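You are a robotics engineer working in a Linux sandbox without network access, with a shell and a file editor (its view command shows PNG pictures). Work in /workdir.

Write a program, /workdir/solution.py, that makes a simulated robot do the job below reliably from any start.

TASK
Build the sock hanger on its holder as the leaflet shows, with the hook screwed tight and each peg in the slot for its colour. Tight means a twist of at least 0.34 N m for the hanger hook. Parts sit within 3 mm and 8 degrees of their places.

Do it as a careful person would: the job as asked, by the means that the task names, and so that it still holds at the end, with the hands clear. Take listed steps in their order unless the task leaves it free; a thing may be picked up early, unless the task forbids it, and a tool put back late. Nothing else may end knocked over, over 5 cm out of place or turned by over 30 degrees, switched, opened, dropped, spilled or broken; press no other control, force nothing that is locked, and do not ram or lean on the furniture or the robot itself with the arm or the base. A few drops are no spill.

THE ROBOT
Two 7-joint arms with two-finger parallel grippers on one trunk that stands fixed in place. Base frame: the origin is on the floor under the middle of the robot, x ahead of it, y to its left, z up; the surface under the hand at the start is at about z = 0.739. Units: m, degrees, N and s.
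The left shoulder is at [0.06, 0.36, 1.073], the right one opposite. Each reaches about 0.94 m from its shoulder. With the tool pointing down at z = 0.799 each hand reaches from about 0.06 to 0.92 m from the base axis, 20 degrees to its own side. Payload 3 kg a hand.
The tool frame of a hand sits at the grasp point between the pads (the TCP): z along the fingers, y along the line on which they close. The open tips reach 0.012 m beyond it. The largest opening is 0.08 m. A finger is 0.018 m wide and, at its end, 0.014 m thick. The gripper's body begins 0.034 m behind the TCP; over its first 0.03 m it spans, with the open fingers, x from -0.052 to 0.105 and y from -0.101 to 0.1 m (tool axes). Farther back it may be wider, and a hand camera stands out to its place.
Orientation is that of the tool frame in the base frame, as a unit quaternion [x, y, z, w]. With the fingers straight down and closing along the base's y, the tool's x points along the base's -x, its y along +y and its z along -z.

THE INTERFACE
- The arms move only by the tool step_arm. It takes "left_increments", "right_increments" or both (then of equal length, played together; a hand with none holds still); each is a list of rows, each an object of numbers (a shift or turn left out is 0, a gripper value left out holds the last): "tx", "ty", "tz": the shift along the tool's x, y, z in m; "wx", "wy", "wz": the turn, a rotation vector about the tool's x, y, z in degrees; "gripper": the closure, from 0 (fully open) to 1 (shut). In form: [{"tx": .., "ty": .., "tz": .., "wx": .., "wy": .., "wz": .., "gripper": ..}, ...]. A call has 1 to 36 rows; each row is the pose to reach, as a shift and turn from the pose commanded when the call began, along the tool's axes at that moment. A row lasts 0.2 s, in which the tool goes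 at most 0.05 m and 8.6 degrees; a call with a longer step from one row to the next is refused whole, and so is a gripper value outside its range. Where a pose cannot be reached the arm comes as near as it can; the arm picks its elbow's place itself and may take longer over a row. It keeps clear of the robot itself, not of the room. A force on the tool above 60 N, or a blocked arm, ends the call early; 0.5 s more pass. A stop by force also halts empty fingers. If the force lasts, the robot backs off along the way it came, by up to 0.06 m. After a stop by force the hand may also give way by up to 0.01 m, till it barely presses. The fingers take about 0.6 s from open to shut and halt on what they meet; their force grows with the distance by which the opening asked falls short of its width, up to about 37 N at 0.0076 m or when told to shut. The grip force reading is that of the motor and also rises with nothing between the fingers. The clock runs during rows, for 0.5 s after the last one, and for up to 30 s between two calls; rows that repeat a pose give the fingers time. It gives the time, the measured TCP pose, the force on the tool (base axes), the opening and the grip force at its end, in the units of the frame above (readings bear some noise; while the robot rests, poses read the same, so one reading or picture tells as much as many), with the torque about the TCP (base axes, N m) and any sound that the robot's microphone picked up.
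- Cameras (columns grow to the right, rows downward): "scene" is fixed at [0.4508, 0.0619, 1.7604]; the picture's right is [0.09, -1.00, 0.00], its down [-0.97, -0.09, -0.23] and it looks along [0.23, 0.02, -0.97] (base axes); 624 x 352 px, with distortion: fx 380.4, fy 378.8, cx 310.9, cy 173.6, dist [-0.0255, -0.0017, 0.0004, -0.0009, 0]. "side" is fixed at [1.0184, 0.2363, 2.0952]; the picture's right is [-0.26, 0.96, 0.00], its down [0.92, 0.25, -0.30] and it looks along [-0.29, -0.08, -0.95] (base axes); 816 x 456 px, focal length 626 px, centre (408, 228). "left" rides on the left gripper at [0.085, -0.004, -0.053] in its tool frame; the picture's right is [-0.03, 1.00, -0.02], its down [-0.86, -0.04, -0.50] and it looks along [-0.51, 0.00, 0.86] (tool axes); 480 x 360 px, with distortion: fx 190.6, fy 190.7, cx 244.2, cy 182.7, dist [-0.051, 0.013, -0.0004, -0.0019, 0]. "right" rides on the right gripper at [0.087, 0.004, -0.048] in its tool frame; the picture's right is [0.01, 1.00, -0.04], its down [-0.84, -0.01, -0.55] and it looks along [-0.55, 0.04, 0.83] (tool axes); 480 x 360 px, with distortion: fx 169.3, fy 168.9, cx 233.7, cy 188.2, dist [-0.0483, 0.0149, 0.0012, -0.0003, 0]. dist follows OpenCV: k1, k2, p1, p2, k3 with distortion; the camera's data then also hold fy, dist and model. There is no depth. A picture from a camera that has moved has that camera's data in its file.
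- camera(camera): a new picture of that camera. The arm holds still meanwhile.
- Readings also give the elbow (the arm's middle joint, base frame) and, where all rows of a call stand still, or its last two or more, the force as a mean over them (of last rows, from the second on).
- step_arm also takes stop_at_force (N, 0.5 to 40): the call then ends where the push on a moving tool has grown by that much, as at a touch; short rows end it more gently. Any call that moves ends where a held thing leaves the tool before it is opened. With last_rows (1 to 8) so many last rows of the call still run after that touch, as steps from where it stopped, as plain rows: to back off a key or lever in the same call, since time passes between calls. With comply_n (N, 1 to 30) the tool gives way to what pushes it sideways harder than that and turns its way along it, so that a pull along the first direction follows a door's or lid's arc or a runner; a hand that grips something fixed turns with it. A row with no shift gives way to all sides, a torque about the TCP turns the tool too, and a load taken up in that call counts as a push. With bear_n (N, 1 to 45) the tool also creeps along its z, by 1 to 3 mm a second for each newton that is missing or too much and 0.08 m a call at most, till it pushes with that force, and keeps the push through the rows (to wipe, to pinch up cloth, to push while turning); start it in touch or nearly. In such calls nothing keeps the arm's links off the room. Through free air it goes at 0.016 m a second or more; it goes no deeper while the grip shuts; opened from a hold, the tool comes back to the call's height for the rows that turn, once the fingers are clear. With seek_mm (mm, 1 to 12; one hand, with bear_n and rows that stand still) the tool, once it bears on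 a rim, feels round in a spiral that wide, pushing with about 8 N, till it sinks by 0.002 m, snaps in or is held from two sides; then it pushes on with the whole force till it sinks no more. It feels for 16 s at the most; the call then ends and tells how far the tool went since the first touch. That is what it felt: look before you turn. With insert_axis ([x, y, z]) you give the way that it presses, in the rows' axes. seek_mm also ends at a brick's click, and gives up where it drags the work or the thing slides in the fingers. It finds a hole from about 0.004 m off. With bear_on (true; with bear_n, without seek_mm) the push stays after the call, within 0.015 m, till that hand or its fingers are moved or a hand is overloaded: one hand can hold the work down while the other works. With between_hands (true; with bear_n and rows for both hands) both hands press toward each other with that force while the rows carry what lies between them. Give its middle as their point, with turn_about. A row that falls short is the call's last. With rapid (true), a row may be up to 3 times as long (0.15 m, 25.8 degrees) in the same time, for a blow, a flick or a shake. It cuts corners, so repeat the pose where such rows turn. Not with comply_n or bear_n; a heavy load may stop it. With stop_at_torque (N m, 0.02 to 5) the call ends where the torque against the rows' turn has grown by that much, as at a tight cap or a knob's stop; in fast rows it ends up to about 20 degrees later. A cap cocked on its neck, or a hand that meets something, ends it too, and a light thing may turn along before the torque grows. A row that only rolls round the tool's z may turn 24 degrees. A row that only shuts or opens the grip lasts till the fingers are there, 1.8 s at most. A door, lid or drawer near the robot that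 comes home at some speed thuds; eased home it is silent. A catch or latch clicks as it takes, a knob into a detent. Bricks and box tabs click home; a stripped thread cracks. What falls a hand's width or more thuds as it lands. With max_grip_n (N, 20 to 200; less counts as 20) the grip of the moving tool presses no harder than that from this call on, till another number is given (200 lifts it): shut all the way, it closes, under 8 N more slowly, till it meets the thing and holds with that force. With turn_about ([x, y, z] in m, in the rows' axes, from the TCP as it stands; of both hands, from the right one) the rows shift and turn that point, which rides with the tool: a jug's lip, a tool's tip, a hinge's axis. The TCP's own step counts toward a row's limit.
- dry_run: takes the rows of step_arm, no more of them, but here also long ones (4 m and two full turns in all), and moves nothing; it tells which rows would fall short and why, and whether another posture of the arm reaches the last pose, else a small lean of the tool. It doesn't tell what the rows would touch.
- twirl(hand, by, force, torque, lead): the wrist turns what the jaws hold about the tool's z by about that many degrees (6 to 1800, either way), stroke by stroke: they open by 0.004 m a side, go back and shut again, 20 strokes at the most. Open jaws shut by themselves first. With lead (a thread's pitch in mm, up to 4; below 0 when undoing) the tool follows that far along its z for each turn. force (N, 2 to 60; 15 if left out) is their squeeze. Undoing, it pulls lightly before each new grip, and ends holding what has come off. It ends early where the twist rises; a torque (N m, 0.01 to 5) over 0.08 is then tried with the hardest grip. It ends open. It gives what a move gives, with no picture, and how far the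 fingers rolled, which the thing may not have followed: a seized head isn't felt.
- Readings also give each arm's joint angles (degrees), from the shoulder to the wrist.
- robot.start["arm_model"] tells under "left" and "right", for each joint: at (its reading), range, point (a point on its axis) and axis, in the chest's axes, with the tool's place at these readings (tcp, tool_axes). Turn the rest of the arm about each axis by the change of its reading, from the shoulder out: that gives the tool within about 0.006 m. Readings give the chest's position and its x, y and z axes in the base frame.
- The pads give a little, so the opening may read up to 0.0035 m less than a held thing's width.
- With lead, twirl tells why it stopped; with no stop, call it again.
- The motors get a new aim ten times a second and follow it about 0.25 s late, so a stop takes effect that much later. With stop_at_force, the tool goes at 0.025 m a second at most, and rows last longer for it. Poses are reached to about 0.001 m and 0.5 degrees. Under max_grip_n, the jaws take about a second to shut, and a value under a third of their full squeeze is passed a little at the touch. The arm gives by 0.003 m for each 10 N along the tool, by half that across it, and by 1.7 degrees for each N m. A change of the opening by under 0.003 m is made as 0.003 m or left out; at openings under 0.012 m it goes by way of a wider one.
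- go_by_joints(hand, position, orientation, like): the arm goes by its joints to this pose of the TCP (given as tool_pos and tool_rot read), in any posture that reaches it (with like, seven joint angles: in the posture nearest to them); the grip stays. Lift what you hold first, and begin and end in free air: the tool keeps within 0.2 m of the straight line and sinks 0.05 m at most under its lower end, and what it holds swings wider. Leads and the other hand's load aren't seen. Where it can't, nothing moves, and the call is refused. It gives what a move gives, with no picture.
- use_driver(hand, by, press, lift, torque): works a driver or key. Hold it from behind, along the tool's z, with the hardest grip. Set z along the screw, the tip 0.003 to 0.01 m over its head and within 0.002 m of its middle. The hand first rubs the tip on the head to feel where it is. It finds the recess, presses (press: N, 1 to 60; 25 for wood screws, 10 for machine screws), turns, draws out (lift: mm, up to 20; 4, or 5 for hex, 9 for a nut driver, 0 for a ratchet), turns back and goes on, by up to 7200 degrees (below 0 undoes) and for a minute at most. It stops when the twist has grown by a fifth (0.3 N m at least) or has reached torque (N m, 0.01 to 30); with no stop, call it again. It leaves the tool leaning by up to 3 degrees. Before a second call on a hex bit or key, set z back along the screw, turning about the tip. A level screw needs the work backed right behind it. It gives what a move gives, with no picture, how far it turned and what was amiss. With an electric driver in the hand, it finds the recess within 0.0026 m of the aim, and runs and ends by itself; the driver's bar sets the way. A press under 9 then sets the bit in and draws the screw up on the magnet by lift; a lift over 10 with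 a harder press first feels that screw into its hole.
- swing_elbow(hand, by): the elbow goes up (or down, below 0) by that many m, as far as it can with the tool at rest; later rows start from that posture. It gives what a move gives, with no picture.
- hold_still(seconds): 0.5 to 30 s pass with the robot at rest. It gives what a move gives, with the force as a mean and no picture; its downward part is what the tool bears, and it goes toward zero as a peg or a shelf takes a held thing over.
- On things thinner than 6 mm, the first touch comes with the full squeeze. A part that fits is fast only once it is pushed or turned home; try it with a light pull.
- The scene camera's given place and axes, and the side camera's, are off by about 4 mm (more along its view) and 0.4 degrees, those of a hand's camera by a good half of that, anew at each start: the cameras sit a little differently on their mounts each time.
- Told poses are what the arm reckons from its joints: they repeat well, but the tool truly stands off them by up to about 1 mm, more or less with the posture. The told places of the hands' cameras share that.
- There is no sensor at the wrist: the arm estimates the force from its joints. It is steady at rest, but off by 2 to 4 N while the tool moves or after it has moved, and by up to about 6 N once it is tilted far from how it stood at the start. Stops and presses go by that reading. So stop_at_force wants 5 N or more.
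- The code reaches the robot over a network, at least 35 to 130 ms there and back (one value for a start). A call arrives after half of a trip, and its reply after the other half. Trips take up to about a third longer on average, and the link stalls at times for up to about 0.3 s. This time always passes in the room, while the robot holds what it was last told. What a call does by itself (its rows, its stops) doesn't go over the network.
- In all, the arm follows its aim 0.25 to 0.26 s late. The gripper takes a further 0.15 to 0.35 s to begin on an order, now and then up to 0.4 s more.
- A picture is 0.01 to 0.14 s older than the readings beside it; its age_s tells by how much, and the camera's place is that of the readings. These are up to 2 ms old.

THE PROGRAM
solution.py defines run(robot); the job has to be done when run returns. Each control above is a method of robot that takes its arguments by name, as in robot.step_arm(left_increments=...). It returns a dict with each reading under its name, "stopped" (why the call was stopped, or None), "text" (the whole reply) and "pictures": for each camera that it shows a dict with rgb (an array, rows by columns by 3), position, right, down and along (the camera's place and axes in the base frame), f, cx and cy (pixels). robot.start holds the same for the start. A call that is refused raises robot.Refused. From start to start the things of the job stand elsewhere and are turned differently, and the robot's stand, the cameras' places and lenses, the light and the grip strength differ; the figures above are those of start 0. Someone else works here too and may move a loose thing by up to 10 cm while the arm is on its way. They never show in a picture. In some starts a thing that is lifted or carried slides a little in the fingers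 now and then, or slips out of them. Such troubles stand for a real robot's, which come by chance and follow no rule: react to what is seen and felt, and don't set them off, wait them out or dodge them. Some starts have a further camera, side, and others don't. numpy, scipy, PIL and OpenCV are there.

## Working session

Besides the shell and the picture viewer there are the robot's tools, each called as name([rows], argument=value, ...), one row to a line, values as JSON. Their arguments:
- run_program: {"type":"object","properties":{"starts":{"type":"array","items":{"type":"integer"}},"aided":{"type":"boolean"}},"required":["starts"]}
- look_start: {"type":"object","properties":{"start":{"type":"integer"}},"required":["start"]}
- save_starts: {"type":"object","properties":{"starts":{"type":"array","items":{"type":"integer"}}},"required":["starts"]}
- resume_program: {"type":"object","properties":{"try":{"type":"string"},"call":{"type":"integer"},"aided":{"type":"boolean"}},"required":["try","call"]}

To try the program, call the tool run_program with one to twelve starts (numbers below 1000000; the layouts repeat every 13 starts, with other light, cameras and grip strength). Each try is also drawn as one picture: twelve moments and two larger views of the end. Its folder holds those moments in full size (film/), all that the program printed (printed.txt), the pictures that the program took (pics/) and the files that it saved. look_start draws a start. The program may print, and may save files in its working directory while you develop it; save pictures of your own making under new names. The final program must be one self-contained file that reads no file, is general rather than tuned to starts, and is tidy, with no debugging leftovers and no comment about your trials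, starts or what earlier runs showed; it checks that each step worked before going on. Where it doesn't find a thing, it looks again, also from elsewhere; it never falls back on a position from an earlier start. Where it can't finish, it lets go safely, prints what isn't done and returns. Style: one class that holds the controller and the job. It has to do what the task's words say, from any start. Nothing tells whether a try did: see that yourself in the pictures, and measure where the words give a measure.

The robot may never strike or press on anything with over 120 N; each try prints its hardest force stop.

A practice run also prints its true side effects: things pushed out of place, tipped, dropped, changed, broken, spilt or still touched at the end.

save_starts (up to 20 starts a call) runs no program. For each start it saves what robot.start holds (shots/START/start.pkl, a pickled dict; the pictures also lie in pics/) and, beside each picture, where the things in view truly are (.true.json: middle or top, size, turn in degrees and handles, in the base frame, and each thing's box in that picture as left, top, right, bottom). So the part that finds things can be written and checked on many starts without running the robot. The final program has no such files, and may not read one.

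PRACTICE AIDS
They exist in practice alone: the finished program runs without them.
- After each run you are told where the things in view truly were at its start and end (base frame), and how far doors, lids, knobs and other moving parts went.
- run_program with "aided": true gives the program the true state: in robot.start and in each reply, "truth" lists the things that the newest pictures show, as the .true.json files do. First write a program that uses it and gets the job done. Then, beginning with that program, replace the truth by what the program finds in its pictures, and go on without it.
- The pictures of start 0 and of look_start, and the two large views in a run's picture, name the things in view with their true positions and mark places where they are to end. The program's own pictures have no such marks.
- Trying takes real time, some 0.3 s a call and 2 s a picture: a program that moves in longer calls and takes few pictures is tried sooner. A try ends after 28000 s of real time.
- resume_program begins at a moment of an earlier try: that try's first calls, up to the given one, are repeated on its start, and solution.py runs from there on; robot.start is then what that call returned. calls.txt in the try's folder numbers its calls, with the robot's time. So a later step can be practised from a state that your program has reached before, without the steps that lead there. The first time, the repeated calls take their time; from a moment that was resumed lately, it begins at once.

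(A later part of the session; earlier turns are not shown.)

run_program(starts=[77,78,79,80,81,82,83,84,85,86,87,89], aided=true)

```text
start 77: the program ran to its end; ended at 1229 s after 752 calls; force stops 0; side effects: none; picture: runs/034_start77/film.png
truly, at the start (base frame, m): hanger hub middle [0.783, -0.118, 0.763], turned 97.0 degrees; hanger arm middle [0.596, 0.189, 0.747], turned -89.0 degrees; hanger arm middle [0.901, 0.245, 0.747], turned 146.0 degrees; hanger arm middle [0.883, 0.369, 0.747], turned -156.0 degrees; hanger arm middle [0.672, -0.065, 0.747], turned 121.0 degrees; hanger peg middle [0.813, -0.317, 0.785], turned 96.0 degrees; hanger peg middle [0.679, -0.313, 0.785], turned 93.0 degrees; hanger peg middle [0.854, -0.222, 0.785], turned 98.0 degrees; hanger peg middle [0.806, -0.226, 0.785], turned 96.0 degrees; hanger peg middle [0.676, -0.268, 0.785], turned 92.0 degrees; hanger peg middle [0.681, -0.359, 0.785], turned 93.0 degrees; hanger peg middle [0.86, -0.313, 0.785], turned 94.0 degrees; hanger peg middle [0.726, -0.311, 0.785], turned -83.0 degrees; hanger peg middle [0.729, -0.356, 0.785], turned 93.0 degrees; hanger peg middle [0.857, -0.268, 0.785], turned 94.0 degrees; hanger peg middle [0.81, -0.271, 0.785], turned -86.0 degrees
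truly, at the end (base frame, m): hanger hub middle [0.763, -0.009, 0.816], turned 48.0 degrees; hanger arm middle [0.826, -0.067, 0.817], turned -42.0 degrees; hanger arm middle [0.821, 0.053, 0.817], turned 47.0 degrees; hanger arm middle [0.706, -0.072, 0.817], turned -132.0 degrees; hanger arm middle [0.701, 0.048, 0.817], turned 137.0 degrees; hanger peg middle [0.804, 0.035, 0.798], turned 47.0 degrees; hanger peg middle [0.722, -0.055, 0.798], turned -132.0 degrees; hanger peg middle [0.809, -0.051, 0.798], turned 141.0 degrees; hanger peg middle [0.718, 0.032, 0.798], turned 139.0 degrees; hanger peg middle [0.827, 0.06, 0.798], turned 46.0 degrees; hanger peg middle [0.699, -0.08, 0.798], turned 47.0 degrees; hanger peg middle [0.833, -0.073, 0.798], turned 138.0 degrees; hanger peg middle [0.694, 0.055, 0.798], turned 140.0 degrees; hanger peg middle [0.85, 0.085, 0.798], turned -133.0 degrees; hanger peg middle [0.859, -0.096, 0.798], turned 139.0 degrees; hanger peg middle [0.669, 0.078, 0.798], turned 137.0 degrees

start 78: the program ran to its end; ended at 1358 s after 824 calls; force stops 0; side effects: none; picture: runs/034_start78/film.png
truly, at the start (base frame, m): hanger hub middle [0.749, 0.234, 0.765], turned -135.0 degrees; hanger arm middle [0.534, 0.34, 0.75], turned -63.0 degrees; hanger arm middle [0.686, 0.351, 0.75], turned -71.0 degrees; hanger arm middle [0.811, 0.422, 0.75], turned -56.0 degrees; hanger arm middle [0.625, 0.178, 0.75], turned 76.0 degrees; hanger peg middle [0.604, -0.134, 0.786], turned 95.0 degrees; hanger peg middle [0.652, -0.173, 0.786], turned 95.0 degrees; hanger peg middle [0.814, -0.14, 0.786], turned 97.0 degrees; hanger peg middle [0.645, -0.087, 0.786], turned -86.0 degrees; hanger peg middle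 [0.853, -0.091, 0.786], turned 97.0 degrees; hanger peg middle [0.6, -0.091, 0.786], turned 95.0 degrees; hanger peg middle [0.803, -0.054, 0.786], turned 97.0 degrees; hanger peg middle [0.859, -0.134, 0.786], turned 97.0 degrees; hanger peg middle [0.649, -0.13, 0.786], turned 95.0 degrees; hanger peg middle [0.848, -0.048, 0.786], turned -79.0 degrees; hanger peg middle [0.608, -0.177, 0.786], turned 92.0 degrees
truly, at the end (base frame, m): hanger hub middle [0.704, 0.1, 0.815], turned 140.0 degrees; hanger arm middle [0.643, 0.152, 0.817], turned 140.0 degrees; hanger arm middle [0.767, 0.048, 0.817], turned -40.0 degrees; hanger arm middle [0.653, 0.038, 0.817], turned -129.0 degrees; hanger arm middle [0.757, 0.162, 0.817], turned 50.0 degrees; hanger peg middle [0.749, 0.063, 0.798], turned 140.0 degrees; hanger peg middle [0.667, 0.055, 0.798], turned -129.0 degrees; hanger peg middle [0.66, 0.138, 0.798], turned 141.0 degrees; hanger peg middle [0.742, 0.145, 0.798], turned 49.0 degrees; hanger peg middle [0.775, 0.041, 0.799], turned 140.0 degrees; hanger peg middle [0.763, 0.169, 0.798], turned 50.0 degrees; hanger peg middle [0.636, 0.158, 0.798], turned 140.0 degrees; hanger peg middle [0.647, 0.031, 0.798], turned 51.0 degrees; hanger peg middle [0.611, 0.179, 0.798], turned 140.0 degrees; hanger peg middle [0.798, 0.022, 0.798], turned -37.0 degrees; hanger peg middle [0.783, 0.194, 0.798], turned 48.0 degrees

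start 79: the program ran to its end; ended at 1325 s after 804 calls; force stops 0; side effects: none; picture: runs/034_start79/film.png
truly, at the start (base frame, m): hanger hub middle [0.57, 0.006, 0.759], turned -115.0 degrees; hanger arm middle [0.604, 0.226, 0.744], turned 10.0 degrees; hanger arm middle [0.73, 0.341, 0.744], turned -104.0 degrees; hanger arm middle [0.593, 0.365, 0.744], turned 54.0 degrees; hanger arm middle [0.758, 0.108, 0.744], turned -86.0 degrees; hanger peg middle [0.629, -0.137, 0.781], turned 108.0 degrees; hanger peg middle [0.702, -0.208, 0.781], turned 108.0 degrees; hanger peg middle [0.784, -0.134, 0.781], turned 104.0 degrees; hanger peg middle [0.657, -0.223, 0.781], turned 108.0 degrees; hanger peg middle [0.806, -0.221, 0.781], turned 104.0 degrees; hanger peg middle [0.643, -0.18, 0.781], turned 108.0 degrees; hanger peg middle [0.84, -0.166, 0.781], turned 104.0 degrees; hanger peg middle [0.795, -0.178, 0.781], turned 104.0 degrees; hanger peg middle [0.688, -0.165, 0.781], turned 108.0 degrees; hanger peg middle [0.83, -0.123, 0.781], turned 104.0 degrees; hanger peg middle [0.674, -0.123, 0.781], turned 108.0 degrees
truly, at the end (base frame, m): hanger hub middle [0.712, 0.039, 0.812], turned 139.0 degrees; hanger arm middle [0.768, 0.102, 0.814], turned 49.0 degrees; hanger arm middle [0.776, -0.017, 0.814], turned -41.0 degrees; hanger arm middle [0.649, 0.093, 0.814], turned 139.0 degrees; hanger arm middle [0.657, -0.025, 0.814], turned -131.0 degrees; hanger peg middle [0.752, 0.084, 0.794], turned -131.0 degrees; hanger peg middle [0.672, -0.007, 0.794], turned -131.0 degrees; hanger peg middle [0.667, 0.078, 0.794], turned -41.0 degrees; hanger peg middle [0.758, -0.001, 0.794], turned 139.0 degrees; hanger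 peg middle [0.65, -0.032, 0.794], turned 49.0 degrees; hanger peg middle [0.774, 0.109, 0.794], turned 49.0 degrees; hanger peg middle [0.783, -0.023, 0.794], turned 138.0 degrees; hanger peg middle [0.642, 0.1, 0.794], turned -41.0 degrees; hanger peg middle [0.617, 0.122, 0.794], turned 139.0 degrees; hanger peg middle [0.628, -0.057, 0.794], turned -131.0 degrees; hanger peg middle [0.796, 0.135, 0.794], turned 49.0 degrees

start 80: the program ran to its end; ended at 1341 s after 879 calls; force stops 0; side effects: none; picture: runs/034_start80/film.png
truly, at the start (base frame, m): hanger hub middle [0.923, 0.543, 0.763], turned 104.0 degrees; hanger arm middle [0.65, 0.357, 0.748], turned 82.0 degrees; hanger arm middle [0.772, 0.506, 0.748], turned -87.0 degrees; hanger arm middle [0.576, 0.253, 0.748], turned -40.0 degrees; hanger arm middle [0.702, 0.337, 0.748], turned 81.0 degrees; hanger peg middle [0.588, -0.095, 0.784], turned 95.0 degrees; hanger peg middle [0.637, -0.135, 0.784], turned 95.0 degrees; hanger peg middle [0.751, -0.102, 0.784], turned 57.0 degrees; hanger peg middle [0.634, -0.091, 0.784], turned 95.0 degrees; hanger peg middle [0.813, -0.09, 0.784], turned 57.0 degrees; hanger peg middle [0.592, -0.138, 0.784], turned 93.0 degrees; hanger peg middle [0.789, -0.126, 0.784], turned -123.0 degrees; hanger peg middle [0.765, -0.163, 0.784], turned 57.0 degrees; hanger peg middle [0.641, -0.178, 0.784], turned 95.0 degrees; hanger peg middle [0.727, -0.138, 0.784], turned 57.0 degrees; hanger peg middle [0.596, -0.182, 0.784], turned 95.0 degrees
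truly, at the end (base frame, m): hanger hub middle [0.724, 0.164, 0.814], turned -40.0 degrees; hanger arm middle [0.661, 0.216, 0.815], turned 141.0 degrees; hanger arm middle [0.672, 0.102, 0.815], turned -130.0 degrees; hanger arm middle [0.786, 0.111, 0.815], turned -40.0 degrees; hanger arm middle [0.777, 0.226, 0.815], turned 49.0 degrees; hanger peg middle [0.762, 0.208, 0.796], turned -131.0 degrees; hanger peg middle [0.769, 0.126, 0.796], turned 140.0 degrees; hanger peg middle [0.686, 0.119, 0.796], turned 50.0 degrees; hanger peg middle [0.679, 0.201, 0.796], turned -39.0 degrees; hanger peg middle [0.783, 0.233, 0.796], turned 49.0 degrees; hanger peg middle [0.793, 0.105, 0.796], turned -40.0 degrees; hanger peg middle [0.666, 0.095, 0.796], turned -130.0 degrees; hanger peg middle [0.654, 0.222, 0.796], turned 140.0 degrees; hanger peg middle [0.629, 0.242, 0.796], turned 140.0 degrees; hanger peg middle [0.818, 0.085, 0.796], turned 139.0 degrees; hanger peg middle [0.804, 0.257, 0.796], turned 49.0 degrees

start 81: the program ran to its end; ended at 1331 s after 770 calls; force stops 0; side effects: none; picture: runs/034_start81/film.png
truly, at the start (base frame, m): hanger hub middle [0.835, 0.515, 0.758], turned -158.0 degrees; hanger arm middle [0.884, 0.25, 0.742], turned -165.0 degrees; hanger arm middle [0.635, 0.142, 0.742], turned 175.0 degrees; hanger arm middle [0.669, 0.292, 0.742], turned 12.0 degrees; hanger arm middle [0.784, 0.345, 0.742], turned -76.0 degrees; hanger peg middle [0.603, -0.166, 0.78], turned 74.0 degrees; hanger peg middle [0.624, -0.265, 0.78], turned 74.0 degrees; hanger peg middle [0.804, -0.192, 0.78], turned 59.0 degrees; hanger peg middle [0.636, -0.222, 0.78], turned 74.0 degrees; hanger peg middle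 [0.781, -0.23, 0.78], turned -119.0 degrees; hanger peg middle [0.59, -0.209, 0.78], turned 74.0 degrees; hanger peg middle [0.828, -0.153, 0.78], turned 59.0 degrees; hanger peg middle [0.821, -0.255, 0.78], turned 59.0 degrees; hanger peg middle [0.648, -0.179, 0.78], turned 74.0 degrees; hanger peg middle [0.868, -0.178, 0.78], turned 59.0 degrees; hanger peg middle [0.578, -0.253, 0.78], turned 74.0 degrees
truly, at the end (base frame, m): hanger hub middle [0.72, 0.073, 0.811], turned 134.0 degrees; hanger arm middle [0.662, 0.134, 0.812], turned 134.0 degrees; hanger arm middle [0.781, 0.131, 0.812], turned 43.0 degrees; hanger arm middle [0.659, 0.015, 0.812], turned -137.0 degrees; hanger arm middle [0.778, 0.012, 0.812], turned -46.0 degrees; hanger peg middle [0.764, 0.115, 0.792], turned -138.0 degrees; hanger peg middle [0.678, 0.117, 0.793], turned 133.0 degrees; hanger peg middle [0.676, 0.031, 0.793], turned -136.0 degrees; hanger peg middle [0.762, 0.029, 0.793], turned 134.0 degrees; hanger peg middle [0.785, 0.005, 0.793], turned -45.0 degrees; hanger peg middle [0.788, 0.137, 0.793], turned 43.0 degrees; hanger peg middle [0.655, 0.141, 0.793], turned -46.0 degrees; hanger peg middle [0.651, 0.008, 0.792], turned 43.0 degrees; hanger peg middle [0.813, 0.16, 0.793], turned 43.0 degrees; hanger peg middle [0.632, 0.165, 0.793], turned 134.0 degrees; hanger peg middle [0.807, -0.019, 0.792], turned 132.0 degrees

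start 82: the program ran to its end; ended at 1235 s after 768 calls; force stops 0; side effects: none; picture: runs/034_start82/film.png
truly, at the start (base frame, m): hanger hub middle [0.623, 0.379, 0.761], turned 153.0 degrees; hanger arm middle [0.55, 0.267, 0.746], turned 84.0 degrees; hanger arm middle [0.728, 0.228, 0.746], turned -125.0 degrees; hanger arm middle [0.766, 0.1, 0.746], turned -83.0 degrees; hanger arm middle [0.819, 0.314, 0.746], turned -85.0 degrees; hanger peg middle [0.662, -0.227, 0.782], turned 78.0 degrees; hanger peg middle [0.688, -0.323, 0.782], turned -105.0 degrees; hanger peg middle [0.811, -0.234, 0.782], turned 75.0 degrees; hanger peg middle [0.707, -0.237, 0.782], turned -99.0 degrees; hanger peg middle [0.822, -0.192, 0.782], turned 75.0 degrees; hanger peg middle [0.653, -0.27, 0.782], turned 78.0 degrees; hanger peg middle [0.834, -0.149, 0.782], turned 75.0 degrees; hanger peg middle [0.866, -0.204, 0.782], turned 75.0 degrees; hanger peg middle [0.697, -0.28, 0.782], turned 78.0 degrees; hanger peg middle [0.878, -0.161, 0.782], turned 75.0 degrees; hanger peg middle [0.643, -0.313, 0.782], turned 78.0 degrees
truly, at the end (base frame, m): hanger hub middle [0.731, 0.031, 0.813], turned 48.0 degrees; hanger arm middle [0.668, 0.084, 0.814], turned 141.0 degrees; hanger arm middle [0.678, -0.031, 0.814], turned -130.0 degrees; hanger arm middle [0.793, -0.023, 0.814], turned -41.0 degrees; hanger arm middle [0.785, 0.094, 0.814], turned 50.0 degrees; hanger peg middle [0.77, 0.076, 0.795], turned 49.0 degrees; hanger peg middle [0.775, -0.008, 0.795], turned -41.0 degrees; hanger peg middle [0.692, -0.014, 0.795], turned -130.0 degrees; hanger peg middle [0.686, 0.069, 0.795], turned 144.0 degrees; hanger peg middle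 [0.8, -0.029, 0.795], turned -39.0 degrees; hanger peg middle [0.661, 0.09, 0.795], turned -39.0 degrees; hanger peg middle [0.671, -0.038, 0.795], turned 50.0 degrees; hanger peg middle [0.791, 0.101, 0.795], turned 49.0 degrees; hanger peg middle [0.635, 0.11, 0.795], turned -40.0 degrees; hanger peg middle [0.824, -0.05, 0.795], turned 139.0 degrees; hanger peg middle [0.65, -0.063, 0.795], turned 49.0 degrees

start 83: the program ran to its end; ended at 1210 s after 769 calls; force stops 0; side effects: none; picture: runs/034_start83/film.png
truly, at the start (base frame, m): hanger hub middle [0.625, 0.166, 0.772], turned -43.0 degrees; hanger arm middle [0.65, 0.345, 0.758], turned 62.0 degrees; hanger arm middle [0.822, 0.326, 0.758], turned -178.0 degrees; hanger arm middle [0.742, 0.129, 0.758], turned -79.0 degrees; hanger arm middle [0.788, 0.279, 0.758], turned 0.0 degrees; hanger peg middle [0.657, -0.166, 0.793], turned -95.0 degrees; hanger peg middle [0.693, -0.255, 0.793], turned 85.0 degrees; hanger peg middle [0.824, -0.263, 0.793], turned 99.0 degrees; hanger peg middle [0.701, -0.17, 0.793], turned 88.0 degrees; hanger peg middle [0.787, -0.312, 0.793], turned 99.0 degrees; hanger peg middle [0.653, -0.208, 0.793], turned 85.0 degrees; hanger peg middle [0.781, -0.27, 0.793], turned 99.0 degrees; hanger peg middle [0.831, -0.305, 0.793], turned -80.0 degrees; hanger peg middle [0.697, -0.212, 0.793], turned 85.0 degrees; hanger peg middle [0.774, -0.228, 0.793], turned 99.0 degrees; hanger peg middle [0.649, -0.25, 0.793], turned 85.0 degrees
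truly, at the end (base frame, m): hanger hub middle [0.741, 0.001, 0.822], turned 43.0 degrees; hanger arm middle [0.799, 0.056, 0.824], turned 44.0 degrees; hanger arm middle [0.687, 0.059, 0.824], turned 133.0 degrees; hanger arm middle [0.795, -0.057, 0.824], turned -47.0 degrees; hanger arm middle [0.684, -0.053, 0.824], turned -137.0 degrees; hanger peg middle [0.783, 0.041, 0.805], turned -136.0 degrees; hanger peg middle [0.7, -0.038, 0.805], turned 43.0 degrees; hanger peg middle [0.702, 0.043, 0.805], turned 133.0 degrees; hanger peg middle [0.78, -0.041, 0.805], turned -45.0 degrees; hanger peg middle [0.677, -0.059, 0.805], turned 43.0 degrees; hanger peg middle [0.806, 0.062, 0.805], turned 44.0 degrees; hanger peg middle [0.801, -0.064, 0.805], turned -47.0 degrees; hanger peg middle [0.681, 0.066, 0.805], turned 134.0 degrees; hanger peg middle [0.822, -0.087, 0.805], turned 134.0 degrees; hanger peg middle [0.66, 0.089, 0.805], turned -47.0 degrees; hanger peg middle [0.828, 0.084, 0.805], turned 42.0 degrees

start 84: the program ran to its end; ended at 1398 s after 898 calls; force stops 0; side effects: none; picture: runs/034_start84/film.png
truly, at the start (base frame, m): hanger hub middle [0.789, 0.07, 0.761], turned -96.0 degrees; hanger arm middle [0.563, 0.302, 0.746], turned 97.0 degrees; hanger arm middle [0.849, 0.296, 0.746], turned 70.0 degrees; hanger arm middle [0.678, 0.07, 0.746], turned -134.0 degrees; hanger arm middle [0.726, 0.225, 0.746], turned -76.0 degrees; hanger peg middle [0.587, -0.16, 0.783], turned 91.0 degrees; hanger peg middle [0.635, -0.204, 0.783], turned 91.0 degrees; hanger peg middle [0.811, -0.263, 0.783], turned 131.0 degrees; hanger peg middle [0.588, -0.205, 0.783], turned 91.0 degrees; hanger peg middle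 [0.782, -0.229, 0.783], turned 131.0 degrees; hanger peg middle [0.587, -0.115, 0.783], turned 91.0 degrees; hanger peg middle [0.752, -0.195, 0.783], turned 131.0 degrees; hanger peg middle [0.847, -0.233, 0.783], turned 131.0 degrees; hanger peg middle [0.634, -0.159, 0.783], turned 91.0 degrees; hanger peg middle [0.788, -0.165, 0.783], turned 131.0 degrees; hanger peg middle [0.634, -0.114, 0.783], turned 91.0 degrees
truly, at the end (base frame, m): hanger hub middle [0.719, 0.065, 0.814], turned 46.0 degrees; hanger arm middle [0.659, 0.124, 0.815], turned 136.0 degrees; hanger arm middle [0.777, 0.126, 0.815], turned 46.0 degrees; hanger arm middle [0.66, 0.005, 0.815], turned -134.0 degrees; hanger arm middle [0.78, 0.006, 0.815], turned -44.0 degrees; hanger peg middle [0.763, 0.023, 0.796], turned 132.0 degrees; hanger peg middle [0.676, 0.021, 0.796], turned -131.0 degrees; hanger peg middle [0.676, 0.107, 0.796], turned 136.0 degrees; hanger peg middle [0.761, 0.108, 0.796], turned -134.0 degrees; hanger peg middle [0.653, -0.002, 0.796], turned 45.0 degrees; hanger peg middle [0.784, 0.133, 0.796], turned 46.0 degrees; hanger peg middle [0.652, 0.13, 0.796], turned -44.0 degrees; hanger peg middle [0.787, 0.0, 0.796], turned 136.0 degrees; hanger peg middle [0.629, 0.154, 0.796], turned 136.0 degrees; hanger peg middle [0.63, -0.026, 0.796], turned 45.0 degrees; hanger peg middle [0.807, 0.157, 0.796], turned 43.0 degrees

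start 85: the program ran to its end; ended at 1333 s after 871 calls; force stops 0; side effects: none; picture: runs/034_start85/film.png
truly, at the start (base frame, m): hanger hub middle [0.537, 0.441, 0.758], turned -81.0 degrees; hanger arm middle [0.792, 0.353, 0.744], turned -4.0 degrees; hanger arm middle [0.716, 0.425, 0.744], turned 21.0 degrees; hanger arm middle [0.641, 0.146, 0.744], turned 40.0 degrees; hanger arm middle [0.871, 0.477, 0.744], turned -28.0 degrees; hanger peg middle [0.616, -0.078, 0.779], turned 108.0 degrees; hanger peg middle [0.643, -0.16, 0.779], turned 108.0 degrees; hanger peg middle [0.773, -0.113, 0.779], turned 92.0 degrees; hanger peg middle [0.672, -0.105, 0.779], turned 108.0 degrees; hanger peg middle [0.776, -0.156, 0.779], turned 94.0 degrees; hanger peg middle [0.629, -0.119, 0.779], turned 108.0 degrees; hanger peg middle [0.818, -0.11, 0.779], turned -87.0 degrees; hanger peg middle [0.77, -0.07, 0.779], turned 95.0 degrees; hanger peg middle [0.686, -0.146, 0.779], turned 108.0 degrees; hanger peg middle [0.815, -0.067, 0.779], turned -88.0 degrees; hanger peg middle [0.659, -0.064, 0.779], turned 108.0 degrees
truly, at the end (base frame, m): hanger hub middle [0.741, 0.116, 0.809], turned -128.0 degrees; hanger arm middle [0.792, 0.179, 0.81], turned 51.0 degrees; hanger arm middle [0.692, 0.053, 0.81], turned -129.0 degrees; hanger arm middle [0.678, 0.166, 0.81], turned 142.0 degrees; hanger arm middle [0.805, 0.067, 0.81], turned -38.0 degrees; hanger peg middle [0.778, 0.162, 0.792], turned -130.0 degrees; hanger peg middle [0.788, 0.081, 0.792], turned 142.0 degrees; hanger peg middle [0.696, 0.152, 0.792], turned 139.0 degrees; hanger peg middle [0.706, 0.071, 0.792], turned 51.0 degrees; hanger peg middle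 [0.686, 0.046, 0.792], turned 52.0 degrees; hanger peg middle [0.798, 0.186, 0.792], turned 52.0 degrees; hanger peg middle [0.671, 0.172, 0.792], turned -40.0 degrees; hanger peg middle [0.813, 0.062, 0.792], turned 144.0 degrees; hanger peg middle [0.838, 0.042, 0.792], turned 142.0 degrees; hanger peg middle [0.646, 0.192, 0.792], turned -40.0 degrees; hanger peg middle [0.817, 0.211, 0.792], turned 53.0 degrees

start 86: the program ran to its end; ended at 1318 s after 877 calls; force stops 0; side effects: none; picture: runs/034_start86/film.png
truly, at the start (base frame, m): hanger hub middle [0.654, 0.255, 0.775], turned -6.0 degrees; hanger arm middle [0.545, 0.13, 0.76], turned 96.0 degrees; hanger arm middle [0.575, 0.397, 0.76], turned -35.0 degrees; hanger arm middle [0.844, 0.493, 0.76], turned -129.0 degrees; hanger arm middle [0.819, 0.221, 0.76], turned -140.0 degrees; hanger peg middle [0.651, -0.129, 0.796], turned 105.0 degrees; hanger peg middle [0.695, -0.118, 0.796], turned 105.0 degrees; hanger peg middle [0.789, -0.058, 0.796], turned 89.0 degrees; hanger peg middle [0.673, -0.034, 0.796], turned 105.0 degrees; hanger peg middle [0.788, -0.102, 0.796], turned 89.0 degrees; hanger peg middle [0.684, -0.076, 0.796], turned 105.0 degrees; hanger peg middle [0.834, -0.016, 0.796], turned 89.0 degrees; hanger peg middle [0.833, -0.102, 0.796], turned 89.0 degrees; hanger peg middle [0.64, -0.087, 0.796], turned -73.0 degrees; hanger peg middle [0.789, -0.015, 0.796], turned 89.0 degrees; hanger peg middle [0.629, -0.046, 0.796], turned 105.0 degrees
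truly, at the end (base frame, m): hanger hub middle [0.702, 0.161, 0.826], turned -39.0 degrees; hanger arm middle [0.639, 0.213, 0.827], turned 141.0 degrees; hanger arm middle [0.764, 0.111, 0.827], turned -39.0 degrees; hanger arm middle [0.651, 0.099, 0.827], turned -129.0 degrees; hanger arm middle [0.753, 0.224, 0.827], turned 50.0 degrees; hanger peg middle [0.747, 0.125, 0.808], turned 141.0 degrees; hanger peg middle [0.739, 0.207, 0.808], turned 51.0 degrees; hanger peg middle [0.665, 0.116, 0.808], turned 50.0 degrees; hanger peg middle [0.656, 0.198, 0.808], turned -39.0 degrees; hanger peg middle [0.645, 0.092, 0.808], turned 51.0 degrees; hanger peg middle [0.759, 0.231, 0.808], turned 51.0 degrees; hanger peg middle [0.772, 0.105, 0.808], turned 142.0 degrees; hanger peg middle [0.632, 0.219, 0.808], turned 140.0 degrees; hanger peg middle [0.779, 0.256, 0.808], turned -127.0 degrees; hanger peg middle [0.797, 0.084, 0.809], turned 142.0 degrees; hanger peg middle [0.625, 0.067, 0.808], turned 52.0 degrees

start 87: the program ran to its end; ended at 1469 s after 927 calls; force stops 0; side effects: none; picture: runs/034_start87/film.png
truly, at the start (base frame, m): hanger hub middle [0.9, 0.151, 0.756], turned 5.0 degrees; hanger arm middle [0.772, 0.18, 0.742], turned -43.0 degrees; hanger arm middle [0.605, -0.141, 0.742], turned 42.0 degrees; hanger arm middle [0.859, -0.046, 0.742], turned -89.0 degrees; hanger arm middle [0.752, -0.178, 0.742], turned 65.0 degrees; hanger peg middle [0.563, -0.265, 0.777], turned 94.0 degrees; hanger peg middle [0.613, -0.348, 0.777], turned -85.0 degrees; hanger peg middle [0.803, -0.385, 0.777], turned 80.0 degrees; hanger peg middle [0.608, -0.263, 0.777], turned 93.0 degrees; hanger peg middle [0.81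, -0.343, 0.777], turned -102.0 degrees; hanger peg middle [0.566, -0.308, 0.777], turned 94.0 degrees; hanger peg middle [0.862, -0.309, 0.777], turned 80.0 degrees; hanger peg middle [0.854, -0.351, 0.777], turned 80.0 degrees; hanger peg middle [0.61, -0.305, 0.777], turned 94.0 degrees; hanger peg middle [0.847, -0.393, 0.777], turned 80.0 degrees; hanger peg middle [0.569, -0.351, 0.777], turned 94.0 degrees
truly, at the end (base frame, m): hanger hub middle [0.702, -0.099, 0.806], turned 40.0 degrees; hanger arm middle [0.64, -0.15, 0.808], turned -141.0 degrees; hanger arm middle [0.753, -0.161, 0.808], turned -50.0 degrees; hanger arm middle [0.764, -0.049, 0.808], turned 39.0 degrees; hanger arm middle [0.65, -0.038, 0.808], turned 130.0 degrees; hanger peg middle [0.665, -0.055, 0.789], turned 130.0 degrees; hanger peg middle [0.746, -0.063, 0.789], turned -139.0 degrees; hanger peg middle [0.658, -0.136, 0.789], turned 40.0 degrees; hanger peg middle [0.739, -0.144, 0.789], turned -51.0 degrees; hanger peg middle [0.76, -0.168, 0.789], turned -51.0 degrees; hanger peg middle [0.633, -0.156, 0.789], turned 39.0 degrees; hanger peg middle [0.771, -0.043, 0.789], turned 39.0 degrees; hanger peg middle [0.644, -0.031, 0.789], turned 131.0 degrees; hanger peg middle [0.608, -0.175, 0.789], turned 39.0 degrees; hanger peg middle [0.796, -0.023, 0.789], turned 39.0 degrees; hanger peg middle [0.781, -0.194, 0.821], turned 130.0 degrees

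start 89: the program ran to its end; ended at 1563 s after 921 calls; force stops 0; side effects: none; picture: runs/034_start89/film.png
truly, at the start (base frame, m): hanger hub middle [0.889, 0.288, 0.766], turned 89.0 degrees; hanger arm middle [0.684, -0.069, 0.751], turned 43.0 degrees; hanger arm middle [0.688, 0.132, 0.751], turned -95.0 degrees; hanger arm middle [0.871, -0.064, 0.751], turned 18.0 degrees; hanger arm middle [0.588, 0.045, 0.751], turned -90.0 degrees; hanger peg middle [0.593, -0.258, 0.787], turned 74.0 degrees; hanger peg middle [0.625, -0.312, 0.787], turned 74.0 degrees; hanger peg middle [0.815, -0.384, 0.787], turned 59.0 degrees; hanger peg middle [0.637, -0.27, 0.787], turned 74.0 degrees; hanger peg middle [0.754, -0.398, 0.787], turned 59.0 degrees; hanger peg middle [0.581, -0.299, 0.787], turned 74.0 degrees; hanger peg middle [0.798, -0.323, 0.787], turned 59.0 degrees; hanger peg middle [0.776, -0.36, 0.787], turned 59.0 degrees; hanger peg middle [0.613, -0.354, 0.787], turned 74.0 degrees; hanger peg middle [0.793, -0.421, 0.787], turned 59.0 degrees; hanger peg middle [0.569, -0.341, 0.787], turned 74.0 degrees
truly, at the end (base frame, m): hanger hub middle [0.729, -0.073, 0.817], turned 43.0 degrees; hanger arm middle [0.675, -0.013, 0.818], turned 132.0 degrees; hanger arm middle [0.669, -0.128, 0.818], turned -138.0 degrees; hanger arm middle [0.79, -0.018, 0.818], turned 42.0 degrees; hanger arm middle [0.784, -0.132, 0.818], turned -47.0 degrees; hanger peg middle [0.686, -0.112, 0.799], turned 42.0 degrees; hanger peg middle [0.773, -0.033, 0.799], turned 42.0 degrees; hanger peg middle [0.69, -0.03, 0.799], turned 132.0 degrees; hanger peg middle [0.769, -0.116, 0.799], turned -47.0 degrees; hanger peg middle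 [0.662, -0.134, 0.799], turned 46.0 degrees; hanger peg middle [0.668, -0.006, 0.799], turned -47.0 degrees; hanger peg middle [0.791, -0.139, 0.799], turned 133.0 degrees; hanger peg middle [0.797, -0.012, 0.799], turned -139.0 degrees; hanger peg middle [0.647, 0.018, 0.799], turned -48.0 degrees; hanger peg middle [0.639, -0.156, 0.799], turned 41.0 degrees; hanger peg middle [0.812, -0.163, 0.799], turned 133.0 degrees
```

```bash
cd /workdir; dev/st runs/034_*; cat runs/034_*/printed.txt | cut -c1-300
```

```text
_start77 huR12 arL18> arL5 arL5 arL7 arL5 hoL18t94> hoL4 peR13 push peR6 peR2 peR2 peL10 peR6 peR1 peR0 peR14 push peR6 peR0 peR0 swin swin swin swin
_start78 huL2 arL6 arL1 arL1 SLIP !tra:294 !del:295 S@24 arL22t179> arL8t90 arL1 hoL13t94> hoL0 peR4 peL3 peL3 peL3 peR10 push peR6 peR5 peL0 peR8 feel push peR3 peL0 peL0 swin swin swin swin swin
_start79 huL0 arL7 arL1 arL0 hoL50t94> S@27 arL4 hoL16t107> hoL0 peR5 peR3 peR3 peL3 peR5 peL2 peR1 push peR1 push peR4 peR4 peL1 peR0 push swin swin swin
_start80 huL40> S@14 huL0 arL3 arL1 arL0 arL0 hoL17t94> hoL0 peR4 peL3 peL3 peL2 peR8> peR8> peL2 peL1 peR0 peL0 peL6 peL2 peR0 peL0 swin swin swin
_start81 huL2 feel arL1 arL1 arL6 arL1 hoL26t93> hoL12t94> !con:459 !con:474 S@34 hoL15t93> hoL0 peR5 peR3 peR2 peL2 peR5 peR3 peL1 peR0 peR4 peR4 peL3 peR2 swin swin swin
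_start82 arL12> huL0 arL2 arL1 arL0 arL0 hoL13t94> hoL0 peL8 peR6 peR4 peR3 peR11 push peR5 peR3 peR1 peR14> peR8 push peL6 peR1 peR0 swin
_start83 huL1 feel arL4 arL3 arL1 feel hoL18t94> arL2 hoL1 peL5 peR4 peR3 peR2 peL7 peR3 peR2 peR0 peL8 peR3 peR1 peR0 swin swin
_start84 arL11> huL4 arL3 arL2 arL0 arL0 hoL14t95> hoL0 peR3 !ins:921 feel push peL3 feel peL2 peR2 peR4 peR1 peR1 peL1 peR4 peL0 peL0 peR0 swin swin swin swin swin swin
_start85 hoL55t93> S@14 huL0 !con:187 !con:202 S@22 huL0 feel arL3 arL0 arL0 arL0 hoL17t108> hoL0 !con:609 peR5 peL4 peL3 peL2 peL8 peR6 peR1 peL0 peR5 peL5 peR2 feel push peL0 swin swin swin swin
_start86 huL3 arL3 arL3 arL2 arL0 hoL19t94> hoL21t93> hoL0 !con:479 !con:496 S@36 hoL0 peR3 peL3 peL3 peL2 peR10 push peR8 push peL1 peR0 peR6 peL5 peR0 peL0 swin swin swin swin
_start87 arR34> S@14 arR42> S@20 huL7 feel !ins:310 arR4 arL1 arR1 arL0 hoL15t95> hoR2 peR3 peR3 peR2 SLIP !del:1128 S@61 peR2 peR2 peR5 peR4 peR1 peR0 peR3 peR1 feel push peR0 peR0 feel push !tra:1887 !tra:1892 push feel push feel swin swin swin
_start89 arL8> huL4 arR10 SLIP !tra:226 !del:227 S@19 arR37> S@26 arL2 arR2 !sit:509 S@41 arR6 arR1 arL0 !sit:748 S@59 arL6 hoL15t94> hoR0 !con:949 !con:967 S@76 hoR0 peR3 peR3 peR2 peR2 peR3 peR1 peR1 feel push peR0 peR5 peR1 peR1 peR0 swin swin swin
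```

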